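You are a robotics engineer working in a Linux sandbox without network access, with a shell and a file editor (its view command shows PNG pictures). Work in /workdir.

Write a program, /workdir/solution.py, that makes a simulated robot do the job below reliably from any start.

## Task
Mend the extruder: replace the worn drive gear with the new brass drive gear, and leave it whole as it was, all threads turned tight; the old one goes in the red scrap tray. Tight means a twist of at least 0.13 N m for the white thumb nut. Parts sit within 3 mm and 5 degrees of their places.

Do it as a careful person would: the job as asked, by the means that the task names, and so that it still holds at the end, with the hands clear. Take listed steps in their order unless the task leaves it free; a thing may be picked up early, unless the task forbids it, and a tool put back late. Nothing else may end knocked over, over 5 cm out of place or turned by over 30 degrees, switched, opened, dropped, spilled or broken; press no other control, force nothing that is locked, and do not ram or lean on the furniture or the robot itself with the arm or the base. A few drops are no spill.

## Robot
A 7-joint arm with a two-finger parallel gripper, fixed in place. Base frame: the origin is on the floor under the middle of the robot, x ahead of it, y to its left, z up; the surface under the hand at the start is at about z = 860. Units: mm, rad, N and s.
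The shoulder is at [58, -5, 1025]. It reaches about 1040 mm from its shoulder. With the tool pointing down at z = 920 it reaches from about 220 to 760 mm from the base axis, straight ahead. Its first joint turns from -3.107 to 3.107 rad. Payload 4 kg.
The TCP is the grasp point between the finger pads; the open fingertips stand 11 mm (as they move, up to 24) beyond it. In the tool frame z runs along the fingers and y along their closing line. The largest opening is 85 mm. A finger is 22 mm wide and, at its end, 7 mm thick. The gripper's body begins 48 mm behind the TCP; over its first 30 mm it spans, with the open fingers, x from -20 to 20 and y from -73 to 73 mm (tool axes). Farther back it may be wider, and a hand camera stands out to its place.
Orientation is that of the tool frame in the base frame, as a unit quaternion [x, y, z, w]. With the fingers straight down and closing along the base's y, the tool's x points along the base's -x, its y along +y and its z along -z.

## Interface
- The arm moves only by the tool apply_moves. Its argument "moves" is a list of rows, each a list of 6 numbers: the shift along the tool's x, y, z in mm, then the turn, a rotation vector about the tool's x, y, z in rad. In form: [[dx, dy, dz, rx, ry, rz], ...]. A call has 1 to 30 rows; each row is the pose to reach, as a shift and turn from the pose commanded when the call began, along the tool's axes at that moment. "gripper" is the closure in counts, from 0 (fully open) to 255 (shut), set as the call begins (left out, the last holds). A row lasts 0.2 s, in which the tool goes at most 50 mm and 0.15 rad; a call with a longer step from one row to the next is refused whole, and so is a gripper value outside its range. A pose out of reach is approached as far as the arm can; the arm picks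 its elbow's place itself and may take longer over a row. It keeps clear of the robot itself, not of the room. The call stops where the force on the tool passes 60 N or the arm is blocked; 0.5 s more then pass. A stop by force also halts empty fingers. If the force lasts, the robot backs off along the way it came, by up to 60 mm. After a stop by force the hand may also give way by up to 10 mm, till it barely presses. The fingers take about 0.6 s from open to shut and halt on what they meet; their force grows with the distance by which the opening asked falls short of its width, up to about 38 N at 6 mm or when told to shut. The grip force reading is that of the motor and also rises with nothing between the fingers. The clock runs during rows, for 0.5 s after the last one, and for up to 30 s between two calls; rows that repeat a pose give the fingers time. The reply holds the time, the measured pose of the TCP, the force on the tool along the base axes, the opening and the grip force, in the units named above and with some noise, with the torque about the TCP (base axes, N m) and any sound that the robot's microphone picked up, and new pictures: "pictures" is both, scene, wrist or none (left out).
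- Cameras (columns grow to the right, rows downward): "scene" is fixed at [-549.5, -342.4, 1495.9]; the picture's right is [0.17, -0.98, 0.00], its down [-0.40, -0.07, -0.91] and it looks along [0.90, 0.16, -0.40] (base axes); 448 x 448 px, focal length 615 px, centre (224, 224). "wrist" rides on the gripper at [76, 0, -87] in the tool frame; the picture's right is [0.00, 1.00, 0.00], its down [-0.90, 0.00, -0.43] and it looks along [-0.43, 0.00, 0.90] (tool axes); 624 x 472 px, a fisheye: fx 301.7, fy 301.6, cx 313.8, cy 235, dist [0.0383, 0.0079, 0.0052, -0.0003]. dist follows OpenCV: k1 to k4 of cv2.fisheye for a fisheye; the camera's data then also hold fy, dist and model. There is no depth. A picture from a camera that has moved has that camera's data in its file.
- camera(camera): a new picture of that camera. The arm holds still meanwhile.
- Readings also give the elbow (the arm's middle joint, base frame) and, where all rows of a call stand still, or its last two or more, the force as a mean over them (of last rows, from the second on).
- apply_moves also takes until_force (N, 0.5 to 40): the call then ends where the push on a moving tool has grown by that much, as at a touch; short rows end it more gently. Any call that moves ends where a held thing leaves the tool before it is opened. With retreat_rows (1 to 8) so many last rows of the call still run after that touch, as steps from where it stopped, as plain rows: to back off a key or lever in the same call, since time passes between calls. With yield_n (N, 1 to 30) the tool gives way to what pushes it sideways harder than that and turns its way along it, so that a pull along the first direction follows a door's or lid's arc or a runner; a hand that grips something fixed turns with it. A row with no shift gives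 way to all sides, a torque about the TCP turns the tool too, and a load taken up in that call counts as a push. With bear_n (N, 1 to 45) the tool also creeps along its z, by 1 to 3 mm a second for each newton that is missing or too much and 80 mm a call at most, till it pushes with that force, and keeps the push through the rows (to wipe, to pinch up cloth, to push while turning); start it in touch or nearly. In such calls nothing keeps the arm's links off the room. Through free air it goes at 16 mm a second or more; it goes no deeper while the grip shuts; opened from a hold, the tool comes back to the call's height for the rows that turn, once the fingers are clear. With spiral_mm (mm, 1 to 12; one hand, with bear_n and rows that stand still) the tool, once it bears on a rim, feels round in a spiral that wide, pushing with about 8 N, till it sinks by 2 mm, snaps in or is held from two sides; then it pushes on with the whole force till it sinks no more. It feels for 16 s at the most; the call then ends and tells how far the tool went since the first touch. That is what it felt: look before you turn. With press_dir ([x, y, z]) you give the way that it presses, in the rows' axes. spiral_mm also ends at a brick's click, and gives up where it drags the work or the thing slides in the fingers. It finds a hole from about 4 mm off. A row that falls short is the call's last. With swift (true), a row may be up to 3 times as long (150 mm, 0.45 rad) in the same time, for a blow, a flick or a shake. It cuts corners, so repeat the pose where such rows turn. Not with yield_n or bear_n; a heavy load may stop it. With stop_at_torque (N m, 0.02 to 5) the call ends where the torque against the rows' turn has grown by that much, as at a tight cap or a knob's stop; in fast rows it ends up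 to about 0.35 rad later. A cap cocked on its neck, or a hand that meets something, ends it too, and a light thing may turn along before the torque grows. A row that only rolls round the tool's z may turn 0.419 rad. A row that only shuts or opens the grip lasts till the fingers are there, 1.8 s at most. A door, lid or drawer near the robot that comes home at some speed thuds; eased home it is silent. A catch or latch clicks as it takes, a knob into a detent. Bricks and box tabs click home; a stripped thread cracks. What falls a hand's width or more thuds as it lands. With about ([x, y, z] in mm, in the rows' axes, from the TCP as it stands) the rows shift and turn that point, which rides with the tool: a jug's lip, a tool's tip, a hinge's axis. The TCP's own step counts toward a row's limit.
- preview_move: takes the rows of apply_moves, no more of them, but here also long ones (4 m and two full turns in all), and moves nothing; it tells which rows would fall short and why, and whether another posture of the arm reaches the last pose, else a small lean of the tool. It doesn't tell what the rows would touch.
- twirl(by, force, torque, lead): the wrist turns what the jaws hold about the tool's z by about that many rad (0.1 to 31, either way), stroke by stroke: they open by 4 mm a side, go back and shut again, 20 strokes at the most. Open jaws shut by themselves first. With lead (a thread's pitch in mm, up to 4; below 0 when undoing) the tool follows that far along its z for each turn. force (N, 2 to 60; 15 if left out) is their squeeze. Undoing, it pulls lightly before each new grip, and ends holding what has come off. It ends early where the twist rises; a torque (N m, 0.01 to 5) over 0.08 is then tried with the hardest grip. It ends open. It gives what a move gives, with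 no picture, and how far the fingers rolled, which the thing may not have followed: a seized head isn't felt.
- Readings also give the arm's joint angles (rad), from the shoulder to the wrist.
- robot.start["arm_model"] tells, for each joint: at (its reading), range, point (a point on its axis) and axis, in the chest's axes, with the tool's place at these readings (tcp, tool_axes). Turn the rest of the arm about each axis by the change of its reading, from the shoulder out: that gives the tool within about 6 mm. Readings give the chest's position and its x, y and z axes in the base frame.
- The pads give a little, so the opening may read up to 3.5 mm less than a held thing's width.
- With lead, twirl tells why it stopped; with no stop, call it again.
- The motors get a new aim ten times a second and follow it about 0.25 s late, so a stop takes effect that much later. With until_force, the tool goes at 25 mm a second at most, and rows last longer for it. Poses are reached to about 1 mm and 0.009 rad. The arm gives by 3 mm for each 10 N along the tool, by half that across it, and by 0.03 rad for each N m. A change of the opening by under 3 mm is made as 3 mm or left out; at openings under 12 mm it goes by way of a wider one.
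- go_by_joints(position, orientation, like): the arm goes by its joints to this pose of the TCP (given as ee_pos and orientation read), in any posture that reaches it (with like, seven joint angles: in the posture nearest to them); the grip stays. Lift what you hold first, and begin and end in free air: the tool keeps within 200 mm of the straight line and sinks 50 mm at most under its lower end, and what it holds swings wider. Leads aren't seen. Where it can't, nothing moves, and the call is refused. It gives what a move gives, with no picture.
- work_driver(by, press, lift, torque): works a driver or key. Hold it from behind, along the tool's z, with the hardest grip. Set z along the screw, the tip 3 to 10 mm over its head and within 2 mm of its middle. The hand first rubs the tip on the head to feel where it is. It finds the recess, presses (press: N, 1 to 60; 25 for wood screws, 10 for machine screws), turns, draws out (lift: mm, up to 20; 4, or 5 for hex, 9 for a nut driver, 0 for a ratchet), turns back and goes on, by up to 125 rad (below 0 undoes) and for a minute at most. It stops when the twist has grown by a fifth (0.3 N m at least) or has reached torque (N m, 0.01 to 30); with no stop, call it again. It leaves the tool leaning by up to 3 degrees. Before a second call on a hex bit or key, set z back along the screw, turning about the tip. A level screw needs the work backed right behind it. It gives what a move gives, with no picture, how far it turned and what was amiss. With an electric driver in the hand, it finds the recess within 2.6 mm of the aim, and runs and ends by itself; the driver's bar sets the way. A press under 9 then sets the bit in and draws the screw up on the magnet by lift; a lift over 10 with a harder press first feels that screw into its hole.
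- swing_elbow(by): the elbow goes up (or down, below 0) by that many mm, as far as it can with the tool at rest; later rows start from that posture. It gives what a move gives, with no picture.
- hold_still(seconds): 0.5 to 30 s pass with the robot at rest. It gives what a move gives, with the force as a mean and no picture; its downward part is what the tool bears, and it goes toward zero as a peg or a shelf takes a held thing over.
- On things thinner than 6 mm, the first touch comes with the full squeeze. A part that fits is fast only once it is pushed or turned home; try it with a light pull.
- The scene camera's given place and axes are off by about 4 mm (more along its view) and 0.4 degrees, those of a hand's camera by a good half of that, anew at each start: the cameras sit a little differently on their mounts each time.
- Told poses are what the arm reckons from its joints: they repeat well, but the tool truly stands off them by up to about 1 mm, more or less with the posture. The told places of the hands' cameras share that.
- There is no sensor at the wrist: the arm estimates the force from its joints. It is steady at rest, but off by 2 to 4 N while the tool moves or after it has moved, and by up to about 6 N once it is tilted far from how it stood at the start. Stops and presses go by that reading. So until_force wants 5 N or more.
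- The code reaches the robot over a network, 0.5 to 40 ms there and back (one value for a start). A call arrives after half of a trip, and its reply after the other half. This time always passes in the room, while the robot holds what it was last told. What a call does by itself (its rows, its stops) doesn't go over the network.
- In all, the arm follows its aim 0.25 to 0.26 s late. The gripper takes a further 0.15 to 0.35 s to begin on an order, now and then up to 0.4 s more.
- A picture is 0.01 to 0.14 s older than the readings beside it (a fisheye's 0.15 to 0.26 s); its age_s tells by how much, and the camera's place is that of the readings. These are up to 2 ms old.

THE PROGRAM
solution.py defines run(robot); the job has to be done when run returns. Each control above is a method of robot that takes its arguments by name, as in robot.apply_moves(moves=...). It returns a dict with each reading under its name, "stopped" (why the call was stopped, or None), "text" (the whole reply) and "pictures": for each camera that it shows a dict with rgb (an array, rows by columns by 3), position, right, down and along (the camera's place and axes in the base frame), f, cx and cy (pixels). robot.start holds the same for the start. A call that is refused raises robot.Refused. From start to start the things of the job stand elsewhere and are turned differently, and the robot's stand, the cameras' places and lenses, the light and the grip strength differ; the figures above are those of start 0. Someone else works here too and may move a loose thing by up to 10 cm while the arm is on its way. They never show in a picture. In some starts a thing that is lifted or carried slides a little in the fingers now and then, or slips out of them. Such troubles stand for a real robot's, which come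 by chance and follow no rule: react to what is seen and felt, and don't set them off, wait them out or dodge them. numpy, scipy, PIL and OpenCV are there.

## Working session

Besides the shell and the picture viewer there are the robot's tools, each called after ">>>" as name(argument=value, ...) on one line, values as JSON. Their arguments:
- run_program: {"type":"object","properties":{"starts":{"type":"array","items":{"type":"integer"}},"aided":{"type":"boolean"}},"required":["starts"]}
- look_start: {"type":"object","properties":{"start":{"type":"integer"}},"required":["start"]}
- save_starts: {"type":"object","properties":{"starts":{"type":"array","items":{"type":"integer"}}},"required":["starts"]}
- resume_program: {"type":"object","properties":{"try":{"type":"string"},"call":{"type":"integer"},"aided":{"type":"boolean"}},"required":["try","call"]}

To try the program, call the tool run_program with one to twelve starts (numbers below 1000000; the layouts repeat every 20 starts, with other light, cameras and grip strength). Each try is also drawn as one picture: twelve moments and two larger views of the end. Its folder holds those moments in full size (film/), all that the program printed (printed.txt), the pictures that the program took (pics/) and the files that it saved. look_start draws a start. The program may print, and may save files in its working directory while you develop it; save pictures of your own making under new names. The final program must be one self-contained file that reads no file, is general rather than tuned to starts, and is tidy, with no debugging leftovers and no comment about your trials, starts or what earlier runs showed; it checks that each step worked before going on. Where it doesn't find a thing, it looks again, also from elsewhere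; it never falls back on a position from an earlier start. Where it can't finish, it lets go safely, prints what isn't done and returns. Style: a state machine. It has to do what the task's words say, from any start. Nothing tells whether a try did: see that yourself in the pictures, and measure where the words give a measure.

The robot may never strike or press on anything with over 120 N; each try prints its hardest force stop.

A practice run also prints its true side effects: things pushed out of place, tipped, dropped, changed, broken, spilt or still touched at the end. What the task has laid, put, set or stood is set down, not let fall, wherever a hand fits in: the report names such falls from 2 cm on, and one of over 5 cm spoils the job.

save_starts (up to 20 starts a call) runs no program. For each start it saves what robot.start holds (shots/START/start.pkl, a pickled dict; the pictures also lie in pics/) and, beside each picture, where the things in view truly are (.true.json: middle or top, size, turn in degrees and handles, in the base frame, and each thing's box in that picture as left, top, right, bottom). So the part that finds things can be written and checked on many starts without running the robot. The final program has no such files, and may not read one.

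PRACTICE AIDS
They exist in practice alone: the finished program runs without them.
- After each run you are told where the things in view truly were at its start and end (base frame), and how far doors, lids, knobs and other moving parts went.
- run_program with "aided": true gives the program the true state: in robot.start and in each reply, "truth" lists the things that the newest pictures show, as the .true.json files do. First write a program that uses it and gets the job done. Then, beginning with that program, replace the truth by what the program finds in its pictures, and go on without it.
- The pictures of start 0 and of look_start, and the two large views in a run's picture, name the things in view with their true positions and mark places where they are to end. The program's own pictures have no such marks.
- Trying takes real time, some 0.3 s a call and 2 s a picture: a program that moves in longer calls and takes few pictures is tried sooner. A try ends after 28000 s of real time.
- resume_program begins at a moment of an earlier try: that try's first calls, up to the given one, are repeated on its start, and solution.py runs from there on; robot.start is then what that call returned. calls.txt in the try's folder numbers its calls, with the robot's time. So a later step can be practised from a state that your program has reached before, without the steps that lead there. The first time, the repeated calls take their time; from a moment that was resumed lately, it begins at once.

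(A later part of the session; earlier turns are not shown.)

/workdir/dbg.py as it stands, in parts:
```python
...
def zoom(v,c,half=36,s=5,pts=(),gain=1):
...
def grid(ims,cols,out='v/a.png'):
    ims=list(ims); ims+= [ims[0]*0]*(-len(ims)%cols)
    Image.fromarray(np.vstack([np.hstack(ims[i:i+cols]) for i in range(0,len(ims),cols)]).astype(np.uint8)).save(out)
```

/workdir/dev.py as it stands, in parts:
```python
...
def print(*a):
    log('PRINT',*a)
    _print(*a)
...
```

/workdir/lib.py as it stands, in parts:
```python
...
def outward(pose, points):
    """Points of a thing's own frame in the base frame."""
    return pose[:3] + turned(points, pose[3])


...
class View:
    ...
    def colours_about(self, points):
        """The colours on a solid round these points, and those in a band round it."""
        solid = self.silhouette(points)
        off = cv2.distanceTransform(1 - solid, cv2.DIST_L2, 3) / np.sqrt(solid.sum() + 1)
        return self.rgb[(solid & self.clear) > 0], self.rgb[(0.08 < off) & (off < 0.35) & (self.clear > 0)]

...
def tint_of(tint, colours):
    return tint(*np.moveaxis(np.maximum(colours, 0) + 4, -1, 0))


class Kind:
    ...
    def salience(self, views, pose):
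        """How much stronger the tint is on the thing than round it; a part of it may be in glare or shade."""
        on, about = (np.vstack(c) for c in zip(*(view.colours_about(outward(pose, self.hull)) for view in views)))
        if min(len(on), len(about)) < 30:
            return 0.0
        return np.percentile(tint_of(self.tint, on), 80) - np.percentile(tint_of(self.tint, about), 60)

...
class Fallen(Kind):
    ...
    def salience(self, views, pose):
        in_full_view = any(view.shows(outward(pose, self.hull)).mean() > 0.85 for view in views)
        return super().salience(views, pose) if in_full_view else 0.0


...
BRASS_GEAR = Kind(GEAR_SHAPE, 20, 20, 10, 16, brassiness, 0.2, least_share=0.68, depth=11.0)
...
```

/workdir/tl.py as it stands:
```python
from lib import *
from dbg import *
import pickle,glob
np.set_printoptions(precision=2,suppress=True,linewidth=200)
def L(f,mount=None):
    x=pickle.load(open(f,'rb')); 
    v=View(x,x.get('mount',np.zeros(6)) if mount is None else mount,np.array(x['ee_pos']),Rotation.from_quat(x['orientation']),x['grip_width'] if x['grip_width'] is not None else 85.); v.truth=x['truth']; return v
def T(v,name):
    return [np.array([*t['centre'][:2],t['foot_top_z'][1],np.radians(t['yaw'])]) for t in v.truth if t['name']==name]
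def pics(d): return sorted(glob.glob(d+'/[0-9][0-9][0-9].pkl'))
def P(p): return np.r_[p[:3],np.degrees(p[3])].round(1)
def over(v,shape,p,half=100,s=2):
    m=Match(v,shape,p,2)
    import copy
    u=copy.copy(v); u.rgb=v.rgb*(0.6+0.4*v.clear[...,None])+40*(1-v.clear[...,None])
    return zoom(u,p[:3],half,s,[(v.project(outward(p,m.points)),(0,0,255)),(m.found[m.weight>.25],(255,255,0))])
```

```bash
cd /workdir && for s in 65 67; do echo == $s; n=$(grep -n "PRINT PUT_ON" runs/022_start$s/log.txt | head -1 | cut -d: -f1); sed -n "$((n-14)),$((n+40))p" runs/022_start$s/log.txt | cut -c1-210; done; cat dbg.py; cat t33.py
```

```text
== 65
#151 mv {gripper:155,n:1,end:[0.0,0.0,0.0,0.0,0.0,0.0]} | t 607.4 p [662.2, -138.9, 948.4] ypr [-172.3   -0.     0.2] F [0.2, 1.31, -0.11] Tz 0.09 w 33.5 0.0 q37 -0.016 0.356 
#152 mv {n:2,end:[-0.04,0.14,-37.6,0.0,0.0,-0.04]} | t 608.3 p [662.8, -138.8, 985.7] ypr [-169.6    0.     0. ] F [1.6, -0.1, -0.2] Tz -0.13 w 33.5 0.1 q37 -0.026 0.4 
#153 hold  | t 609.3 p [662.6, -138.7, 985.8] ypr [-169.7    0.     0. ] F [1.58, -0.18, -0.18] Tz -0.14 w 33.5 0.1 q37 -0.026 0.4 
#154 picture
   fit measure_body [ 652.3 -140.7  923.   190.2] -> [ 652.2 -140.9  923.   190.2] 0.94
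   bfit gauge lean0 [ 662.  -139.1  939.   190.2] -> [ 662.  -139.1  938.8  190.2] 0.89
   bfit measure lean0 [ 662.  -139.1  938.8  190.2] -> [ 662.  -139.1  938.8  190.2] 0.91
#155 mv {n:1,end:[-0.61,0.28,-26.2,0.0,0.0,0.0]} | t 610.5 p [662.2, -138.8, 1012.1] ypr [-169.7    0.     0. ] F [1.2, 0.2, -1.4] Tz -0.05 w 33.5 0.1 q37 -0.024 0.401 
#156 hold  | t 611.5 p [662.2, -138.8, 1012.0] ypr [-169.7    0.     0. ] F [1.09, -0.41, -1.21] Tz -0.07 w 33.5 0.1 q37 -0.024 0.401 
#157 picture
   fit measure_body [ 652.2 -140.9  923.   190.2] -> [ 652.  -140.9  923.   190.1] 0.94
   bfit gauge lean0 [ 661.8 -139.1  939.   190.1] -> [ 661.8 -139.1  938.1  190.1] 0.85
   bfit measure lean0 [ 661.8 -139.1  938.1  190.1] -> [ 661.8 -139.1  938.1  190.1] 0.84
   height brass gear 99
PRINT PUT_ON, brass gear: it isn't at its seat
STATE RECOVER brass gear t 611.5 call 157 grasp [  0.3   0.2 -12.    2.1] pose None body [ 652.  -140.9  923.   190.1]
#158 mv {gripper:154,n:1,end:[0.0,0.0,0.0,0.0,0.0,0.0]} | t 612.5 p [662.2, -138.8, 1012.1] ypr [-169.7    0.     0. ] F [1.1, -0.42, -1.22] Tz -0.07 w 33.5 0.0 q37 -0.024 0.401 
#159 mv {n:1,end:[0.0,0.0,0.0,0.0,0.0,0.0]} | t 613.2 p [662.2, -138.8, 1012.1] ypr [-169.7    0.     0. ] F [1.08, -0.44, -1.2] Tz -0.06 w 33.5 0.1 q37 -0.024 0.401 
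STATE CHOOSE brass gear t 613.2 call 159 grasp [  0.3   0.2 -12.    2.1] pose None body [ 652.  -140.9  923.   190.1]
STATE SEARCH first thumb nut t 613.2 call 159 grasp [  0.3   0.2 -12.    2.1] pose None body [ 652.  -140.9  923.   190.1]
#160 mv {gripper:45,n:5,end:[12.14,-74.63,10.1,0.0,0.0,-0.59]} | t 614.7 p [661.4, -63.1, 1002.7] ypr [-136.    -0.1    0.1] F [1.2, 1.0, -1.1] Tz -0.17 w 70.7 0.1 q37 -0.145 0.82 
#161 hold  | t 615.8 p [661.5, -63.6, 1002.3] ypr [-135.6   -0.1   -0. ] F [0.71, 0.29, -1.14] Tz -0.17 w 70.7 0.1 q37 -0.147 0.827 
#162 picture
   bfit measure lean0 [677.3 -46.7 882.    0. ] -> [679.  -45.8 882.    0. ] 0.82
   bfit measure lean0 [ 578.3 -222.2  882.     0. ] -> [ 582.6 -213.9  882.     0. ] 0.66
   bfit measure lean0 [ 591.8 -213.2  882.     0. ] -> [ 582.6 -213.9  882.     0. ] 0.66
STATE CHOOSE first thumb nut t 615.8 call 162 grasp [  0.3   0.2 -12.    2.1] pose [ 679.   -45.8  882.  -180. ] body [ 652.  -140.9  923.   190.1]
STATE SEARCH second thumb nut t 615.8 call 162 grasp [  0.3   0.2 -12.    2.1] pose None body [ 652.  -140.9  923.   190.1]
#163 mv {gripper:45,n:6,end:[-186.96,52.12,0.61,-0.0,0.0,0.0]} | t 618.4 p [562.9, -231.8, 1001.3] ypr [-136.     0.1    0. ] F [-1.7, 1.0, -1.4] Tz -0.04 w 70.7 0.0 q37 -0.147 1.145 
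#164 hold  | t 619.4 p [563.2, -231.3, 1001.4] ypr [-136.     0.1    0. ] F [1.21, 1.47, -0.32] Tz -0.12 w 70.7 0.2 q37 -0.147 1.145 
#165 picture
   bfit measure lean0 [ 580.9 -215.2  882.     0. ] -> [ 582.3 -213.8  882.     0. ] 0.87
STATE CHOOSE second thumb nut t 619.4 call 165 grasp [  0.3   0.2 -12.    2.1] pose [ 582.3 -213.8  882.  -180. ] body [ 652.  -140.9  923.   190.1]
STATE SEARCH cover t 619.4 call 165 grasp [  0.3   0.2 -12.    2.1] pose None body [ 652.  -140.9  923.   190.1]
#166 mv {gripper:45,n:2,end:[-37.37,53.14,-0.63,0.0,-0.0,-0.0]} | t 621.3 p [573.1, -295.3, 1001.8] ypr [-135.5    0.2   -0.2] F [2.2, 1.1, -0.9] Tz -0.09 w 70.7 0.0 q37 -0.136 1.251 
#167 hold  | t 622.3 p [573.0, -295.2, 1001.9] ypr [-135.5    0.1   -0.2] F [0.71, 1.72, -0.47] Tz -0.03 w 70.7 0.1 q37 -0.136 1.251 
#168 picture
   bfit measure lean0 [ 592.  -278.5  877.    46.6] -> [ 591.2 -277.7  877.    44.2] 0.99
STATE CHOOSE cover t 622.3 call 168 grasp [  0.3   0.2 -12.    2.1] pose [ 591.2 -277.7  877.  -135.8] body [ 652.  -140.9  923.   190.1]
STATE SEARCH brass gear t 622.3 call 168 grasp [  0.3   0.2 -12.    2.1] pose None body [ 652.  -140.9  923.   190.1]
#169 mv {gripper:155,n:6,end:[172.75,-49.03,0.34,-0.0,-0.0,0.6]} | t 624.6 p [662.4, -139.6, 1001.8] ypr [-170.1   -0.2    0.1] F [0.9, -1.2, -0.6] Tz -0.06 w 33.5 0.1 q37 -0.005 0.398 
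#170 mv {n:1,end:[-0.44,-0.6,15.8,0.0,0.0,-0.0]} | t 625.3 p [662.2, -138.9, 986.2] ypr [-169.9    0.     0. ] F [0.5, 0.3, 0.3] Tz 0.04 w 33.5 0.1 q37 -0.009 0.401 
#171 hold  | t 626.3 p [662.0, -138.9, 985.9] ypr [-169.9   -0.1   -0. ] F [0.65, 0.41, -0.07] Tz 0.04 w 33.5 0.0 q37 -0.009 0.401 
#172 picture
   fit measure_body [ 652.  -140.9  923.   190.1] -> [ 652.1 -140.8  923.   190.3] 0.94
   bfit gauge lean0 [ 662.  -139.   939.   190.3] -> [ 662.  -139.   938.9  190.3] 0.92
   bfit measure lean0 [ 662.  -139.   938.9  190.3] -> [ 662.  -139.   938.9  190.3] 0.92
#173 mv {n:1,end:[-0.09,0.07,-26.1,-0.0,0.0,-0.0]} | t 627.3 p [661.9, -138.8, 1011.0] ypr [-169.9    0.5   -0.1] F [-0.9, -0.1, -1.8] Tz 0.08 w 33.5 0.1 q37 -0.01 0.403 
#174 hold  | t 628.3 p [662.0, -139.0, 1011.8] ypr [-169.9    0.5   -0.1] F [-1.24, 1.13, -0.73] Tz 0.06 w 33.5 0.1 q37 -0.01 0.403 
#175 picture
   fit measure_body [ 652.1 -140.8  923.   190.3] -> [ 652.2 -140.8  923.   190.1] 0.92
   bfit gauge lean0 [ 662.  -139.   939.   190.1] -> [ 662.  -139.   938.   190.1] 0.85
   bfit measure lean0 [ 662.  -139.   938.   190.1] -> [ 662.  -139.1  938.   190.1] 0.86
   height brass gear 99
#176 mv {gripper:45,n:5,end:[-20.74,14.13,9.61,0.0,-0.01,-0.6]} | t 630.1 p [644.5, -157.1, 1002.6] ypr [-135.6    0.    -0.1] F [1.3, 2.1, -0.8] Tz 0.09 w 70.7 0.0 q37 -0.129 0.993 
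== 67
#164 mv {gripper:155,n:1,end:[0.0,0.0,0.0,0.0,0.0,0.0]} | t 622.1 p [526.9, -289.4, 949.8] ypr [-165.4   -0.2   -0.3] F [-0.55, -0.32, 1.22] Tz 0.05 w 33.5 0.0 q37 -0.309 0.668 
#165 mv {n:2,end:[0.4,0.3,-36.2,-0.0,0.0,0.02]} | t 623.0 p [527.7, -289.7, 985.4] ypr [-166.7    0.3    0.2] F [0.8, -0.2, 0.4] Tz 0.0 w 33.5 0.0 q37 -0.307 0.66 
#166 hold  | t 624.0 p [527.7, -289.6, 985.5] ypr [-166.7    0.2    0. ] F [0.82, -0.27, 0.45] Tz 0.01 w 33.5 0.0 q37 -0.307 0.66 
#167 picture
   fit measure_body [ 517.8 -292.   923.   193.4] -> [ 517.7 -292.   923.   193.5] 0.9
   bfit gauge lean0 [ 527.4 -289.6  939.   193.5] -> [ 527.3 -289.4  939.3  193.5] 0.9
   bfit measure lean0 [ 527.3 -289.4  939.3  193.5] -> [ 527.4 -289.3  939.3  193.5] 0.9
#168 mv {n:1,end:[-0.19,-0.01,-26.5,0.0,-0.0,-0.0]} | t 625.0 p [527.3, -290.1, 1011.9] ypr [-166.7    0.    -0.1] F [-0.6, 0.0, -1.1] Tz 0.02 w 33.5 0.1 q37 -0.305 0.668 
#169 hold  | t 626.1 p [527.5, -290.0, 1011.9] ypr [-166.7    0.    -0.1] F [-0.57, 0.18, -0.68] Tz 0.03 w 33.5 0.1 q37 -0.305 0.668 
#170 picture
   fit measure_body [ 517.7 -292.   923.   193.5] -> [ 517.8 -291.8  923.   193.5] 0.95
   bfit gauge lean0 [ 527.5 -289.5  939.   193.5] -> [ 527.4 -289.2  939.4  193.5] 0.83
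   bfit measure lean0 [ 527.4 -289.2  939.4  193.5] -> [ 527.4 -289.2  939.4  193.5] 0.84
   height brass gear 99
PRINT PUT_ON, brass gear: it isn't at its seat
STATE RECOVER brass gear t 626.1 call 170 grasp [-0.6  0.4 -9.9 -1.1] pose None body [ 517.8 -291.8  923.   193.5]
#171 mv {gripper:154,n:1,end:[0.0,0.0,0.0,0.0,0.0,0.0]} | t 627.0 p [527.5, -290.0, 1011.9] ypr [-166.7    0.    -0.1] F [-0.58, 0.17, -0.71] Tz 0.05 w 33.5 0.1 q37 -0.305 0.668 
#172 mv {n:1,end:[0.0,0.0,0.0,-0.0,-0.0,0.0]} | t 627.8 p [527.5, -290.0, 1011.9] ypr [-166.7    0.    -0.1] F [-0.7, 0.0, -0.7] Tz 0.02 w 33.5 0.1 q37 -0.305 0.668 
STATE CHOOSE brass gear t 627.8 call 172 grasp [-0.6  0.4 -9.9 -1.1] pose None body [ 517.8 -291.8  923.   193.5]
STATE SEARCH first thumb nut t 627.8 call 172 grasp [-0.6  0.4 -9.9 -1.1] pose None body [ 517.8 -291.8  923.   193.5]
#173 mv {gripper:45,n:5,end:[-113.24,73.17,9.73,-0.0,-0.0,-0.53]} | t 629.3 p [434.3, -387.6, 1002.8] ypr [-135.8    0.     0.3] F [0.5, -0.1, 0.9] Tz -0.03 w 70.6 0.0 q37 -0.414 1.405 
#174 hold  | t 630.3 p [434.5, -387.4, 1003.0] ypr [-136.    -0.1    0.3] F [-0.03, 0.73, 1.3] Tz 0.01 w 70.6 0.1 q37 -0.41 1.4 
#175 picture
   bfit measure lean0 [ 452.2 -370.8  882.     0. ] -> [ 452.5 -369.4  882.     0. ] 0.84
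   bfit measure lean0 [ 411.7 -303.3  882.     0. ] -> [ 413.4 -304.4  882.     0. ] 0.89
STATE CHOOSE first thumb nut t 630.3 call 175 grasp [-0.6  0.4 -9.9 -1.1] pose [ 452.5 -369.4  882.  -180. ] body [ 517.8 -291.8  923.   193.5]
STATE SEARCH second thumb nut t 630.3 call 175 grasp [-0.6  0.4 -9.9 -1.1] pose None body [ 517.8 -291.8  923.   193.5]
#176 mv {gripper:45,n:3,end:[17.13,-74.63,0.55,0.01,0.0,0.0]} | t 632.3 p [394.1, -322.0, 1002.0] ypr [-136.1   -0.3    0. ] F [0.9, -0.8, 0.1] Tz -0.06 w 70.6 0.0 q37 -0.435 1.361 
#177 hold  | t 633.3 p [394.6, -322.2, 1002.0] ypr [-135.9   -0.3   -0.2] F [0.84, -0.99, 0.29] Tz -0.06 w 70.6 0.0 q37 -0.435 1.361 
#178 picture
   bfit measure lean0 [ 412.9 -305.4  882.     0. ] -> [ 413.3 -304.3  882.     0. ] 0.87
STATE CHOOSE second thumb nut t 633.3 call 178 grasp [-0.6  0.4 -9.9 -1.1] pose [ 413.3 -304.3  882.  -180. ] body [ 517.8 -291.8  923.   193.5]
STATE SEARCH cover t 633.3 call 178 grasp [-0.6  0.4 -9.9 -1.1] pose None body [ 517.8 -291.8  923.   193.5]
#179 mv {gripper:45,n:4,end:[-89.07,69.1,0.15,-0.0,0.0,0.0]} | t 635.5 p [378.2, -434.0, 1002.1] ypr [-136.6    0.2    0.1] F [-0.6, -0.2, 1.4] Tz -0.03 w 70.6 0.0 q37 -0.419 1.527 
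#180 hold  | t 636.5 p [378.0, -433.8, 1002.0] ypr [-136.6    0.1    0. ] F [-0.01, -0.24, 1.63] Tz -0.04 w 70.6 0.1 q37 -0.417 1.527 
#181 picture
   bfit measure lean0 [ 397.3 -416.8  877.    41.4] -> [ 396.9 -416.4  877.    43.7] 1.0
STATE CHOOSE cover t 636.5 call 181 grasp [-0.6  0.4 -9.9 -1.1] pose [ 396.9 -416.4  877.  -136.3] body [ 517.8 -291.8  923.   193.5]
STATE SEARCH brass gear t 636.5 call 181 grasp [-0.6  0.4 -9.9 -1.1] pose None body [ 517.8 -291.8  923.   193.5]
#182 mv {gripper:155,n:6,end:[207.79,-2.05,0.38,0.0,-0.0,0.52]} | t 638.8 p [527.8, -289.7, 1002.1] ypr [-166.6   -0.2   -0. ] F [-0.9, 0.0, 0.4] Tz -0.04 w 33.5 0.0 q37 -0.295 0.672 
#183 mv {n:1,end:[-0.18,-0.31,16.1,-0.0,0.0,-0.0]} | t 639.5 p [527.5, -288.6, 985.2] ypr [-166.7    0.2    0. ] F [-1.0, 0.5, -0.2] Tz -0.1 w 33.5 0.0 q37 -0.293 0.663 
#184 hold  | t 640.6 p [527.5, -288.5, 986.1] ypr [-166.7    0.3    0.2] F [-0.74, -0.27, 0.26] Tz -0.13 w 33.5 0.0 q37 -0.293 0.663 
#185 picture
   fit measure_body [ 517.8 -291.8  923.   193.5] -> [ 517.8 -292.   923.   193.6] 0.98
   bfit gauge lean0 [ 527.5 -289.6  939.   193.6] -> [ 527.5 -289.3  939.4  193.6] 0.89
   bfit measure lean0 [ 527.5 -289.3  939.4  193.6] -> [ 527.5 -289.3  939.4  193.6] 0.89
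#186 mv {n:1,end:[-0.08,1.17,-25.9,0.0,-0.01,-0.0]} | t 641.5 p [527.8, -290.2, 1012.1] ypr [-166.2   -0.1   -0.2] F [-0.2, -0.7, -0.6] Tz 0.09 w 33.5 0.2 q37 -0.293 0.682 
#187 hold  | t 642.6 p [527.7, -290.4, 1011.9] ypr [-166.2   -0.1   -0.2] F [-0.3, -0.53, -0.5] Tz 0.09 w 33.5 0.0 q37 -0.293 0.682 
#188 picture
   fit measure_body [ 517.8 -292.   923.   193.6] -> [ 517.5 -291.8  923.   193.5] 0.96
   bfit gauge lean0 [ 527.3 -289.5  939.   193.5] -> [ 527.2 -289.3  939.2  193.5] 0.86
   bfit measure lean0 [ 527.2 -289.3  939.2  193.5] -> [ 527.2 -289.3  939.2  193.5] 0.86
   height brass gear 99
#189 mv {gripper:45,n:5,end:[-21.86,11.57,9.88,-0.0,0.0,-0.52]} | t 644.4 p [509.2, -306.5, 1001.8] ypr [-136.2    0.1    0.1] F [0.6, -0.4, 1.3] Tz -0.04 w 70.6 0.0 q37 -0.407 1.197 
#190 hold  | t 645.4 p [509.2, -306.4, 1001.9] ypr [-136.4    0.1    0.1] F [0.93, -0.32, 1.35] Tz -0.06 w 70.6 0.1 q37 -0.407 1.196 
import numpy as np,cv2
from PIL import Image
def zoom(v,c,half=36,s=5,pts=(),gain=1):
    u=np.round(v.project(c)).astype(int)
    im=cv2.copyMakeBorder(np.clip(v.rgb*gain,0,255).astype(np.uint8),200,200,200,200,0)[u[1]-half+200:u[1]+half+200,u[0]-half+200:u[0]+half+200]
    im=cv2.resize(im,None,fx=s,fy=s,interpolation=cv2.INTER_CUBIC)
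    for P,col in pts:
        for p in np.reshape(P,(-1,2)):
            q=((p-(u-half)+0.5)*s-0.5)
            cv2.circle(im,tuple(int(round(x)) for x in q),1,col,-1)
    return im
def grid(ims,cols,out='v/a.png'):
    ims=list(ims); ims+= [ims[0]*0]*(-len(ims)%cols)
    Image.fromarray(np.vstack([np.hstack(ims[i:i+cols]) for i in range(0,len(ims),cols)]).astype(np.uint8)).save(out)
from tl import *
import copy
def ov(f,shape,p,half=130,s=2,mask=None):
    v=L('runs/'+f+'.pkl'); p=np.array(p,float); p[3]=np.radians(p[3])
    if mask is not None: v.mask(outward(np.r_[v.tcp-[0,0,14.5],0],NUT.hull))
    m=Match(v,shape,p,1.5); ok=m.agrees(p)
    u=copy.copy(v); u.rgb=v.rgb*(0.6+0.4*v.clear[...,None])+40*(1-v.clear[...,None])
    px=v.project(outward(p,m.points)); print(f,round(ok.mean(),2),round(m.in_sight,2),v.tcp,[ (t['name'],t['centre'],t.get('tilt')) for t in v.truth if 'cover' in t['name']])
    return zoom(u,p[:3],half,s,[(px[ok],(0,255,0)),(px[~ok],(255,0,255))])
if __name__=='__main__':
  ims=[ov('021_start61/220',NUT_SHAPE,[494.3,-252.3,986.3,-145],65,4),
     ov('021_start61/245',PLATE_SHAPE,[465,-272.7,923,214.9],mask=1),
     ov('021_start61/251',PLATE_SHAPE,[465,-272.7,923,214.9],mask=1),
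     ov('021_start63/169',COVER_SHAPE,[512.1,-243,982,-124.5]),
     ov('021_start56/290',COVER_SHAPE,[563.9,-178.4,949.1,199.4]),
     ov('021_start60/306',COVER_SHAPE,[614.5,-138.2,949,236.])]
  grid(ims,3)
```

```bash
cd /workdir && cat tl.py && cat > t35.py <<'E'
from tl import *
ims=[]
for f,p in [('022_start65/154',[662,-139.1,938.8,0]),('022_start65/157',[661.8,-139.1,938.1,0]),('022_start67/167',[527.4,-289.3,939.3,0]),('022_start67/170',[527.4,-289.3,939.3,0])]:
    v=L('runs/'+f+'.pkl'); p=np.array(p,float)
    on,ab=v.colours_about(outward(p,BRASS_GEAR.hull))
    print(f,BRASS_GEAR.salience([v],p),np.percentile(tint_of(brassiness,on),[20,50,80]),np.percentile(tint_of(brassiness,ab),[20,40,60,80]),np.median(on,0),np.median(ab,0))
    ims.append(zoom(v,p[:3],70,3))
grid(ims,4)
E
python3 t35.py
```

```text
from lib import *
from dbg import *
import pickle,glob
np.set_printoptions(precision=2,suppress=True,linewidth=200)
def L(f,mount=None):
    x=pickle.load(open(f,'rb')); 
    v=View(x,x.get('mount',np.zeros(6)) if mount is None else mount,np.array(x['ee_pos']),Rotation.from_quat(x['orientation']),x['grip_width'] if x['grip_width'] is not None else 85.); v.truth=x['truth']; return v
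def T(v,name):
    return [np.array([*t['centre'][:2],t['foot_top_z'][1],np.radians(t['yaw'])]) for t in v.truth if t['name']==name]
def pics(d): return sorted(glob.glob(d+'/[0-9][0-9][0-9].pkl'))
def P(p): return np.r_[p[:3],np.degrees(p[3])].round(1)
def over(v,shape,p,half=100,s=2):
    m=Match(v,shape,p,2)
    import copy
    u=copy.copy(v); u.rgb=v.rgb*(0.6+0.4*v.clear[...,None])+40*(1-v.clear[...,None])
    return zoom(u,p[:3],half,s,[(v.project(outward(p,m.points)),(0,0,255)),(m.found[m.weight>.25],(255,255,0))])
022_start65/154 -0.082304515 [0. 0. 0.] [0.   0.   0.08 0.21] [242. 240. 230.] [212. 173. 143.]
022_start65/157 -0.1481481 [0. 0. 0.] [0.   0.01 0.15 0.28] [254.  254.  240.5] [239. 189. 151.]
022_start67/167 -0.21263108 [0. 0. 0.] [0.   0.   0.21 0.47] [254. 252. 235.] [254. 191. 138.]
022_start67/170 -0.2115439 [0.   0.   0.07] [0.   0.   0.28 0.52] [253. 250. 213.] [252. 181. 130.]
```

View /workdir/v/a.png

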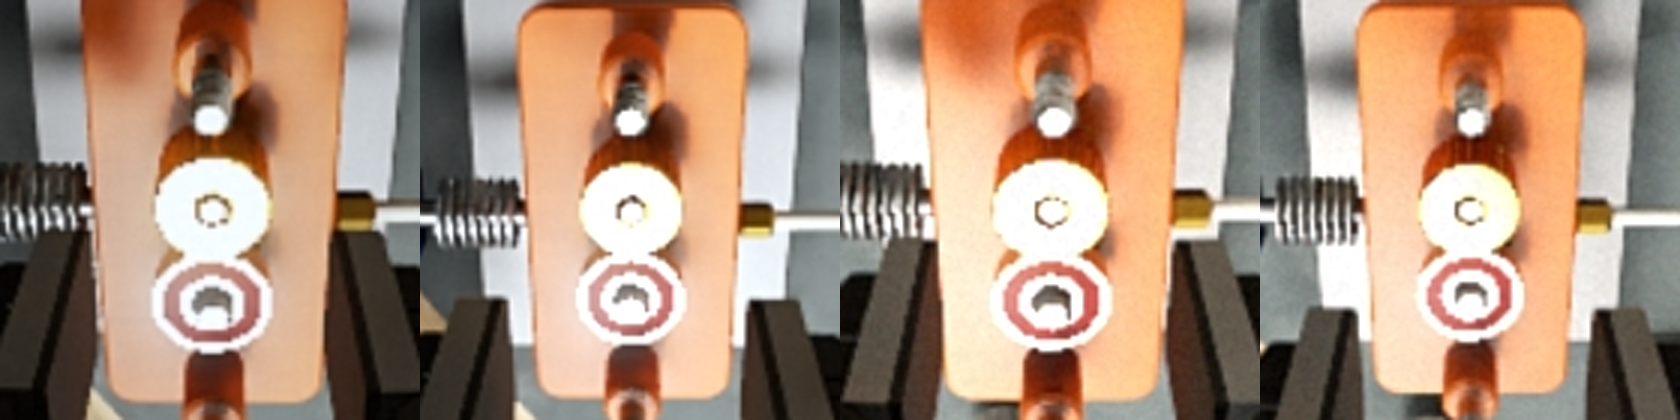

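```bash
cd /workdir && grep -n -E "^STATE|PRINT|close |   T " runs/022_start65/log.txt | cut -c1-170 | sed -n '30,100p'; n=$(grep -n "can't rise" runs/022_start65/log.txt | head -1 | cut -d: -f1); sed -n "$((n-14)),$((n+10))p" runs/022_start65/log.txt | cut -c1-230
```

```text
260:STATE CHOOSE brass gear t 631.1 call 178 grasp [  0.3   0.2 -12.    2.1] pose [ 625.1 -158.2  942.2  119.7] body [ 652.2 -140.8  923.   190.1]
261:STATE PICK_UP brass gear t 631.1 call 178 grasp [  0.3   0.2 -12.    2.1] pose [ 625.1 -158.2  942.2  119.7] body [ 652.2 -140.8  923.   190.1]
267:   close brass gear [ 621.2 -165.   942.2  167.4] lean 90.0
268:   T brass drive gear [662.0, -139.0, 931.0] -110.0 0 [923.0, 939.0]
274:PRINT PICK_UP, brass gear: the fingers met something on the way down
275:STATE RECOVER brass gear t 650.1 call 187 grasp [  0.3   0.2 -12.    2.1] pose [ 621.2 -165.   942.2  167.4] body [ 652.2 -140.8  923.   190.1]
279:STATE CHOOSE brass gear t 652.4 call 190 grasp [  0.3   0.2 -12.    2.1] pose None body [ 652.2 -140.8  923.   190.1]
280:STATE SEARCH first thumb nut t 652.4 call 190 grasp [  0.3   0.2 -12.    2.1] pose None body [ 652.2 -140.8  923.   190.1]
285:STATE CHOOSE first thumb nut t 657.4 call 193 grasp [  0.3   0.2 -12.    2.1] pose [ 679.2  -46.1  882.  -180. ] body [ 652.2 -140.8  923.   190.1]
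286:STATE SEARCH second thumb nut t 657.4 call 193 grasp [  0.3   0.2 -12.    2.1] pose None body [ 652.2 -140.8  923.   190.1]
291:STATE CHOOSE second thumb nut t 661.0 call 196 grasp [  0.3   0.2 -12.    2.1] pose [ 583.  -214.2  882.  -180. ] body [ 652.2 -140.8  923.   190.1]
292:STATE SEARCH cover t 661.0 call 196 grasp [  0.3   0.2 -12.    2.1] pose None body [ 652.2 -140.8  923.   190.1]
297:STATE CHOOSE cover t 663.9 call 199 grasp [  0.3   0.2 -12.    2.1] pose [ 591.8 -278.1  877.  -135.8] body [ 652.2 -140.8  923.   190.1]
298:STATE SEARCH brass gear t 663.9 call 199 grasp [  0.3   0.2 -12.    2.1] pose None body [ 652.2 -140.8  923.   190.1]
308:STATE CHOOSE brass gear t 666.8 call 202 grasp [  0.3   0.2 -12.    2.1] pose [772.8 -39.6 888.2 135.9] body [ 652.2 -140.8  923.   190.1]
309:STATE PICK_UP brass gear t 666.8 call 202 grasp [  0.3   0.2 -12.    2.1] pose [772.8 -39.6 888.2 135.9] body [ 652.2 -140.8  923.   190.1]
315:PRINT PICK_UP, brass gear: the arm can't rise here
316:STATE RECOVER brass gear t 681.7 call 207 grasp [  0.3   0.2 -12.    2.1] pose None body [ 652.2 -140.8  923.   190.1]
319:PRINT RECOVER, brass gear: the arm can't rise here
320:STATE RECOVER brass gear t 683.4 call 209 grasp [  0.3   0.2 -12.    2.1] pose None body [ 652.2 -140.8  923.   190.1]
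323:PRINT RECOVER, brass gear: the arm can't rise here
324:STATE RECOVER brass gear t 685.2 call 211 grasp [  0.3   0.2 -12.    2.1] pose None body [ 652.2 -140.8  923.   190.1]
327:PRINT RECOVER, brass gear: the arm can't rise here
328:STATE RECOVER brass gear t 687.0 call 213 grasp [  0.3   0.2 -12.    2.1] pose None body [ 652.2 -140.8  923.   190.1]
331:PRINT RECOVER, brass gear: the arm can't rise here
332:STATE RECOVER brass gear t 688.7 call 215 grasp [  0.3   0.2 -12.    2.1] pose None body [ 652.2 -140.8  923.   190.1]
335:PRINT RECOVER, brass gear: the arm can't rise here
336:STATE RECOVER brass gear t 690.5 call 217 grasp [  0.3   0.2 -12.    2.1] pose None body [ 652.2 -140.8  923.   190.1]
339:PRINT RECOVER, brass gear: the arm can't rise here
340:STATE RECOVER brass gear t 692.3 call 219 grasp [  0.3   0.2 -12.    2.1] pose None body [ 652.2 -140.8  923.   190.1]
344:STATE CHOOSE brass gear t 696.9 call 222 grasp [  0.3   0.2 -12.    2.1] pose None body [ 652.2 -140.8  923.   190.1]
345:STATE SEARCH first thumb nut t 696.9 call 222 grasp [  0.3   0.2 -12.    2.1] pose None body [ 652.2 -140.8  923.   190.1]
352:STATE CHOOSE first thumb nut t 703.6 call 226 grasp [  0.3   0.2 -12.    2.1] pose [ 678.9  -45.6  882.  -180. ] body [ 652.2 -140.8  923.   190.1]
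353:STATE SEARCH second thumb nut t 703.6 call 226 grasp [  0.3   0.2 -12.    2.1] pose None body [ 652.2 -140.8  923.   190.1]
367:STATE CHOOSE second thumb nut t 707.4 call 229 grasp [  0.3   0.2 -12.    2.1] pose [ 580.3 -214.2  891.5  198.8] body [ 652.2 -140.8  923.   190.1]
368:STATE PICK_UP second thumb nut t 707.4 call 229 grasp [  0.3   0.2 -12.    2.1] pose [ 580.3 -214.2  891.5  198.8] body [ 652.2 -140.8  923.   190.1]
378:   close second thumb nut [ 503.6 -264.2  882.   224.3] lean 0.0
379:   T white thumb nut [678.0, -46.0, 875.0] -137.0 0 [869.0, 882.0]
380:   T white thumb nut [503.0, -264.0, 875.0] -130.0 0 [869.0, 882.0]
387:   close second thumb nut [ 503.5 -264.5  882.   224.3] lean 0.0
388:   T white thumb nut [678.0, -46.0, 875.0] -137.0 0 [869.0, 882.0]
389:   T white thumb nut [503.0, -264.0, 875.0] -130.0 0 [869.0, 882.0]
398:STATE PARK second thumb nut t 749.3 call 248 grasp [ -0.1  -0.1 -14.6   0. ] pose None body [ 652.2 -140.8  923.   190.1]
408:STATE CHOOSE second thumb nut t 761.0 call 255 grasp [ -0.1  -0.1 -14.6   0. ] pose [ 558.9 -165.4  882.  -135.5] body [ 652.2 -140.8  923.   190.1]
409:STATE SEARCH cover t 761.0 call 255 grasp [ -0.1  -0.1 -14.6   0. ] pose None body [ 652.2 -140.8  923.   190.1]
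415:STATE CHOOSE cover t 765.8 call 259 grasp [ -0.1  -0.1 -14.6   0. ] pose [ 591.2 -277.7  877.  -135.7] body [ 652.2 -140.8  923.   190.1]
416:STATE SEARCH brass gear t 765.8 call 259 grasp [ -0.1  -0.1 -14.6   0. ] pose None body [ 652.2 -140.8  923.   190.1]
437:STATE CHOOSE brass gear t 781.6 call 268 grasp [ -0.1  -0.1 -14.6   0. ] pose [ 603.1 -187.4  900.2  142.4] body [ 652.2 -140.8  923.   190.1]
438:STATE PICK_UP brass gear t 781.6 call 268 grasp [ -0.1  -0.1 -14.6   0. ] pose [ 603.1 -187.4  900.2  142.4] body [ 652.2 -140.8  923.   190.1]
450:   close brass gear [725.4 -86.6 888.2 133.1] lean 90.0
451:   T brass drive gear [662.0, -139.0, 931.0] -110.0 0 [923.0, 939.0]
464:   close brass gear [ 688.1 -119.   942.2   23.4] lean 90.0
465:   T brass drive gear [662.0, -139.0, 931.0] -110.0 0 [923.0, 939.0]
479:   close brass gear [ 628.5 -129.9  942.2   64. ] lean 90.0
480:   T brass drive gear [662.0, -139.0, 931.0] -110.0 0 [923.0, 939.0]
486:   close brass gear [ 614.7 -161.9  942.2  171.8] lean 90.0
487:   T brass drive gear [662.0, -139.0, 931.0] -110.0 0 [923.0, 939.0]
488:PRINT PICK_UP, brass gear: it is seen somewhere else each time
489:STATE RECOVER brass gear t 833.6 call 296 grasp [ -0.1  -0.1 -14.6   0. ] pose [ 614.7 -161.9  942.2  171.8] body [ 652.2 -140.8  923.   190.1]
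493:STATE CHOOSE brass gear t 837.4 call 299 grasp [ -0.1  -0.1 -14.6   0. ] pose None body [ 652.2 -140.8  923.   190.1]
494:STATE SEARCH first thumb nut t 837.4 call 299 grasp [ -0.1  -0.1 -14.6   0. ] pose None body [ 652.2 -140.8  923.   190.1]
499:STATE CHOOSE first thumb nut t 843.3 call 302 grasp [ -0.1  -0.1 -14.6   0. ] pose [ 678.9  -45.7  882.  -180. ] body [ 652.2 -140.8  923.   190.1]
500:STATE SEARCH second thumb nut t 843.3 call 302 grasp [ -0.1  -0.1 -14.6   0. ] pose None body [ 652.2 -140.8  923.   190.1]
506:STATE CHOOSE second thumb nut t 846.7 call 305 grasp [ -0.1  -0.1 -14.6   0. ] pose [ 558.9 -165.   882.  -180. ] body [ 652.2 -140.8  923.   190.1]
507:STATE SEARCH cover t 846.7 call 305 grasp [ -0.1  -0.1 -14.6   0. ] pose None body [ 652.2 -140.8  923.   190.1]
511:STATE CHOOSE cover t 848.5 call 307 grasp [ -0.1  -0.1 -14.6   0. ] pose [ 591.3 -277.4  877.  -135.9] body [ 652.2 -140.8  923.   190.1]
512:STATE SEARCH brass gear t 848.5 call 307 grasp [ -0.1  -0.1 -14.6   0. ] pose None body [ 652.2 -140.8  923.   190.1]
525:STATE CHOOSE brass gear t 855.2 call 312 grasp [ -0.1  -0.1 -14.6   0. ] pose [808.4 -61.4 888.2  44.6] body [ 652.2 -140.8  923.   190.1]
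526:STATE PICK_UP brass gear t 855.2 call 312 grasp [ -0.1  -0.1 -14.6   0. ] pose [808.4 -61.4 888.2  44.6] body [ 652.2 -140.8  923.   190.1]
532:PRINT PICK_UP, brass gear: the arm can't rise here
533:STATE RECOVER brass gear t 872.0 call 317 grasp [ -0.1  -0.1 -14.6   0. ] pose None body [ 652.2 -140.8  923.   190.1]
#202 picture
   bfit measure lean0 [694.6  23.4 876.    0. ] -> [703.4  12.9 876.    0. ] 0.6
   bfit measure lean0 [682.6  14.4 876.    0. ] -> [688.9  -1.3 876.    0. ] 0.68
   bfit measure lean90 [ 712.6 -144.6  900.2  128.9] -> [ 708.5 -143.6  900.2  284. ] 0.6
   bfit measure lean90 [ 616.6 -165.6  942.2   85.9] -> [ 616.3 -164.2  942.2   96.6] 0.51
   bfit measure lean90 [ 609.1 -138.6  942.2    0. ] -> [ 612.2 -138.8  942.2  278.6] 0.53
   bfit measure lean90 [ 688.6 -153.6  942.2  107.4] -> [ 685.5 -152.   942.2  282.8] 0.58
STATE CHOOSE brass gear t 666.8 call 202 grasp [  0.3   0.2 -12.    2.1] pose [772.8 -39.6 888.2 135.9] body [ 652.2 -140.8  923.   190.1]
STATE PICK_UP brass gear t 666.8 call 202 grasp [  0.3   0.2 -12.    2.1] pose [772.8 -39.6 888.2 135.9] body [ 652.2 -140.8  923.   190.1]
#203 mv {gripper:155,n:13,end:[-141.16,14.47,51.4,-0.0,0.01,-1.6]} | t 676.0 p [729.6, -37.9, 1001.2] ypr [135.8   0.    0.1] F [0.9, -0.3, 0.2] Tz -0.01 w 33.5 0.0 q37 0.202 -0.684 
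#204 mv {n:3,end:[22.07,-20.26,80.98,0.0,-0.0,-0.0]} | t 677.2 p [760.3, -39.7, 921.1] ypr [135.6  -0.   -0.1] F [0.4, 0.8, -0.5] Tz -0.08 w 33.5 0.1 q37 0.199 -0.691 
#205 hold  | t 678.2 p [760.0, -39.3, 920.5] ypr [135.7   0.    0. ] F [0.38, 0.3, -0.17] Tz -0.09 w 33.5 0.1 q37 0.199 -0.689 
#206 picture
#207 mv {n:4,end:[0.0,0.0,-81.5,0.0,0.0,0.0]} | t 681.7 p [758.9, -38.7, 944.3] ypr [135.7   0.3   0. ] F [2.8, 0.3, -1.2] Tz -0.03 w 33.5 0.1 q37 0.255 -0.712 out of reach, approached as far as the arm can: row 2 (row 2: joint 4 
PRINT PICK_UP, brass gear: the arm can't rise here
STATE RECOVER brass gear t 681.7 call 207 grasp [  0.3   0.2 -12.    2.1] pose None body [ 652.2 -140.8  923.   190.1]
#208 mv {gripper:154,n:1,end:[0.0,0.0,0.0,0.0,0.0,0.0]} | t 682.4 p [758.8, -38.7, 944.0] ypr [135.7   0.3   0. ] F [2.87, 0.29, -1.19] Tz -0.03 w 33.5 0.2 q37 0.255 -0.712 
#209 mv {n:3,end:[0.26,0.02,-58.0,0.0,0.0,0.0]} | t 683.4 p [757.2, -38.9, 953.7] ypr [135.7   0.6  -0.4] F [1.6, 0.8, -1.3] Tz -0.12 w 33.5 0.0 q37 0.265 -0.71 out of reach, approached as far as the arm can: row 1 (row 1: joint 4
PRINT RECOVER, brass gear: the arm can't rise here
STATE RECOVER brass gear t 683.4 call 209 grasp [  0.3   0.2 -12.    2.1] pose None body [ 652.2 -140.8  923.   190.1]
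#210 mv {gripper:154,n:1,end:[0.0,0.0,0.0,0.0,0.0,0.0]} | t 684.1 p [757.2, -38.9, 953.4] ypr [135.7   0.5  -0.3] F [1.49, 0.8, -1.28] Tz -0.12 w 33.5 0.0 q37 0.265 -0.71 
#211 mv {n:2,end:[0.41,-0.27,-48.6,0.0,0.0,0.0]} | t 685.2 p [755.9, -38.8, 962.4] ypr [135.7   0.8  -0.5] F [2.2, 1.2, -2.8] Tz -0.07 w 33.5 0.0 q37 0.284 -0.709 out of reach, approached as far as the arm can: row 1 (row 1: joint
PRINT RECOVER, brass gear: the arm can't rise here
STATE RECOVER brass gear t 685.2 call 211 grasp [  0.3   0.2 -12.    2.1] pose None body [ 652.2 -140.8  923.   190.1]
#212 mv {gripper:154,n:1,end:[0.0,0.0,0.0,0.0,0.0,0.0]} | t 685.9 p [755.8, -39.0, 961.9] ypr [135.7   0.7  -0.4] F [2.22, 1.1, -2.99] Tz -0.06 w 33.5 0.1 q37 0.284 -0.709 
```

```bash
cd /workdir && grep -n -E "^STATE (PICK_UP|SEARCH) brass|PRINT|close brass" runs/022_start67/log.txt | cut -c1-170
```

```text
176:STATE PICK_UP brass gear t 583.1 call 132 grasp [ -0.2   0.  -11.6  -0.2] pose [ 341.1 -410.6  885.   180. ] body [ 517.8 -292.   923.   193.4]
188:   close brass gear [ 401.6 -348.1  885.   179.6] lean 0.0
202:   close brass gear [ 401.7 -347.7  885.   177.6] lean 0.0
240:PRINT PUT_ON, brass gear: it isn't at its seat
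264:STATE SEARCH brass gear t 636.5 call 181 grasp [-0.6  0.4 -9.9 -1.1] pose None body [ 517.8 -291.8  923.   193.5]
289:STATE PICK_UP brass gear t 645.4 call 191 grasp [-0.6  0.4 -9.9 -1.1] pose [ 604.2 -268.4  888.2   45.1] body [ 517.5 -291.8  923.   193.5]
298:   close brass gear [ 605.5 -270.1  888.2  136.2] lean 90.0
308:PRINT PICK_UP, brass gear: the fingers didn't close on it
338:STATE SEARCH brass gear t 688.7 call 215 grasp [-0.6  0.4 -9.9 -1.1] pose None body [ 517.5 -291.8  923.   193.5]
350:STATE PICK_UP brass gear t 692.3 call 218 grasp [-0.6  0.4 -9.9 -1.1] pose [ 602.  -273.1  888.2  134.2] body [ 517.5 -291.8  923.   193.5]
359:   close brass gear [ 608.  -265.4  888.2  134. ] lean 90.0
369:   close brass gear [ 602.5 -270.4  888.2  133.1] lean 90.0
374:PRINT PICK_UP, brass gear: the fingers met something on the way down
401:STATE SEARCH brass gear t 734.2 call 242 grasp [-0.6  0.4 -9.9 -1.1] pose None body [ 517.5 -291.8  923.   193.5]
416:STATE PICK_UP brass gear t 738.1 call 245 grasp [-0.6  0.4 -9.9 -1.1] pose [ 646.1 -228.9  888.2   43.9] body [ 517.5 -291.8  923.   193.5]
424:   close brass gear [ 643.6 -232.8  888.2  133.4] lean 90.0
435:PRINT PICK_UP, brass gear: the fingers didn't close on it
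464:STATE SEARCH brass gear t 786.6 call 270 grasp [-0.6  0.4 -9.9 -1.1] pose None body [ 517.5 -291.8  923.   193.5]
478:STATE PICK_UP brass gear t 790.6 call 273 grasp [-0.6  0.4 -9.9 -1.1] pose [ 480.6 -321.4  939.   180. ] body [ 517.5 -291.8  923.   193.5]
485:   close brass gear [ 479.5 -285.9  942.2   41. ] lean 90.0
494:   close brass gear [ 471.6 -293.1  942.2   18.3] lean 90.0
511:   close brass gear [ 577.1 -244.4  888.2  132.9] lean 90.0
522:   close brass gear [ 608.  -265.2  888.2  135.3] lean 90.0
524:PRINT PICK_UP, brass gear: it is seen somewhere else each time
551:STATE SEARCH brass gear t 846.2 call 307 grasp [-0.6  0.4 -9.9 -1.1] pose None body [ 517.5 -291.8  923.   193.5]
562:STATE PICK_UP brass gear t 850.1 call 309 grasp [-0.6  0.4 -9.9 -1.1] pose [ 486.  -317.7  942.2  103.6] body [ 517.5 -291.8  923.   193.5]
569:   close brass gear [ 483.6 -322.4  942.2  175.1] lean 90.0
578:PRINT PICK_UP, brass gear: the fingers met something on the way down
604:STATE SEARCH brass gear t 885.1 call 332 grasp [-0.6  0.4 -9.9 -1.1] pose None body [ 517.5 -291.8  923.   193.5]
615:STATE PICK_UP brass gear t 888.1 call 335 grasp [-0.6  0.4 -9.9 -1.1] pose [ 572.7 -241.4  888.2  309.6] body [ 517.5 -291.8  923.   193.5]
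625:   close brass gear [ 574.3 -241.   888.2  132. ] lean 90.0
634:PRINT PICK_UP, brass gear: the fingers met something on the way down
665:STATE SEARCH brass gear t 945.2 call 364 grasp [-0.6  0.4 -9.9 -1.1] pose None body [ 517.5 -291.8  923.   193.5]
700:STATE PICK_UP brass gear t 971.4 call 379 grasp [-0.6  0.4 -9.9 -1.1] pose [ 651.  -223.4  888.2   44.1] body [ 517.5 -291.8  923.   193.5]
706:   close brass gear [ 648.9 -228.6  888.2  136.5] lean 90.0
714:PRINT PICK_UP, brass gear: the fingers didn't close on it
742:STATE SEARCH brass gear t 1027.6 call 405 grasp [-0.6  0.4 -9.9 -1.1] pose None body [ 517.5 -291.8  923.   193.5]
766:STATE PICK_UP brass gear t 1049.9 call 417 grasp [-0.6  0.4 -9.9 -1.1] pose [ 607.2 -268.8  888.2  315.3] body [ 517.5 -291.8  923.   193.5]
768:PRINT Not done: the brass gear isn't on the shaft.
769:PRINT Not done: the cover isn't back on.
770:PRINT Not done: the first thumb nut isn't back on and tight.
771:PRINT Not done: the second thumb nut isn't back on and tight.
772:PRINT Gave up before the job was done.
```

```bash
cd /workdir && cat t19.py; cat t30.py; cat ed.py; nproc; ls runs | wc -l; ls runs/*/[0-9][0-9][0-9].pkl | wc -l
```

```text
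from tl import *
import sys,time,os,lib
from multiprocessing import Pool
def cases(d):
    states=sorted((int(f.split('_')[-1][:-4]),f) for f in glob.glob(d+'/state_*'))
    known={}; out=[]
    for f in pics(d):
        n=int(os.path.basename(f)[:-4]); st=[g for k,g in states if k<n and k>0]
        x=pickle.load(open(f,'rb'))
        if not st: continue
        st=pickle.load(open(st[-1],'rb'))
        if st['scene']['tray'] is None or st['part'] is None or st['state'] not in('SEARCH','PICK_UP','PARK','SCRAP'): continue
        if x['grip_width']<28 or st['part']==2: continue
        out.append((f,st))
    return out
def build(st):
    sc=Scene(); sc.__dict__.update(st['scene']); sc.clutter=np.array(sc.clutter)[:,:2]
    for p,x in zip(sc.parts,st['parts']): p.__dict__.update(x)
    return sc,sc.parts[st['part'] or 0]
def one(c):
    f,st=c; v=L(f); sc,part=build(st)
    key='nut' if st['part']<2 else part.name.split()[0]
    ts=[t for t in v.truth if key in t['name'] and t['foot_top_z'][0]<880 and not any(p is not part and p.pose is not None and apart(p.pose,t['centre'])<8 for p in sc.parts)]
    t=ts[0] if ts else None
    close=v.tcp[2]<990
    part.mounted=False
    t0=time.time(); ok=sc.find_loose(part,[v],np.r_[v.tcp[:2]+[2,1],880,sc.board[3]],30 if close else 160); dt=time.time()-t0
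    inview=t is not None and v.shows(np.array([t['centre']],float))[0] and apart(t['centre'],v.tcp)<(40 if close else 150)
    if not ok: res='MISS' if inview else 'none'
    elif t is None or apart(part.pose,t['centre'])>8: res='FALSE'
    else:
        tl=t['tilt']; tl=0 if key!='nut' and tl>150 else tl
        res='ok' if abs(np.degrees(part.kind.lean)-tl)<20 and abs(part.pose[2]-part.kind.height-(873 if apart(part.pose,sc.tray)<30 else 869))<1 else 'POSTURE'
    return f,key,'close' if close else 'far',None if t is None else t['tilt'],res,int(np.degrees(part.kind.lean)),None if not ok else P(part.pose),None if not ok or t is None else round(apart(part.pose,t['centre']),1),round(dt,1)
if __name__=='__main__':
    C=[c for d in sys.argv[1:] for c in cases(d)]
    with Pool(2) as p: R=p.map(one,C,4)
    from collections import Counter
    for k,n in sorted(Counter((r[1],r[2],'-' if r[3] is None else 'up' if r[3]<10 or r[3]>150 and r[1]!='nut' else 'fallen',r[4]) for r in R).items()): print(k,n)
    for r in R:
        if r[4].isupper(): print(r[0][5:],*r[1:])
    print('time',np.mean([r[-1] for r in R]),max(r[-1] for r in R))
# mounted / held / tray / cover checks on earlier full runs: share and salience at the true pose
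from t19 import *
from collections import defaultdict
def work(d):
    out=[]
    states=sorted((int(f.split('_')[-1][:-4]),f) for f in glob.glob(d+'/state_*'))
    for f in pics(d):
        n=int(os.path.basename(f)[:-4]); st=[g for k,g in states if k<n and k>0]
        if not st: continue
        st=pickle.load(open(st[-1],'rb'))
        if st['part'] is None or st['scene']['tray'] is None: continue
        v=L(f)
        key='nut' if st['part']<2 else ['','','cover','worn','brass'][st['part']]
        for t in v.truth:
            for name,k in (('nut',NUT),('cover',COVER),('worn',WORN_GEAR),('brass',BRASS_GEAR),('tray',TRAY)):
                if 'centre' in t and name in t['name'] and (name==key or name=='tray' and st['state']=='SCRAP') and t.get('tilt',0)<5 and apart(t['centre'],v.tcp)<12:
                    p=np.array([*t['centre'][:2],t['foot_top_z'][1],np.radians(t['yaw'])])
                    if name=='tray': p[2]=TRAY_RIM
                    q,s=best_fit([v],k.shape,p+k.starts,k.ways)
                    held=v.tcp[2]-p[2]<20
                    out.append((name,'held' if held else 'mounted' if p[2]>925 else 'loose',st['state'],f,s,k.salience([v],q),apart(p,q)))
    return out
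if __name__=='__main__':
    with Pool(2) as p: R=sum(p.map(work,sys.argv[1:],1),[])
    G=defaultdict(list)
    for r in R: G[r[:3]].append(r)
    q=lambda x:np.nanpercentile(x,[0,10,50,100]).round(2)
    for k in sorted(G): print(k,len(G[k]),'share',q([r[4] for r in G[k]]),'sal',q([r[5] for r in G[k]]),'off',q([r[6] for r in G[k]]),min(G[k],key=lambda r:r[5])[3][5:])
def sub(p,a,b):
    s=open(p).read(); assert s.count(a)>=1,(p,a); open(p,'w').write(s.replace(a,b))
def between(p,a,b,new):
    s=open(p).read(); i=s.index(a); j=s.index(b,i); open(p,'w').write(s[:i]+new+s[j:])
H,V,C,A,S,J=['src/'+x for x in('a_head.py','b_vision.py','c_find.py','d_arm.py','e_1scene.py','e_2job.py')]
2
75
2672
```

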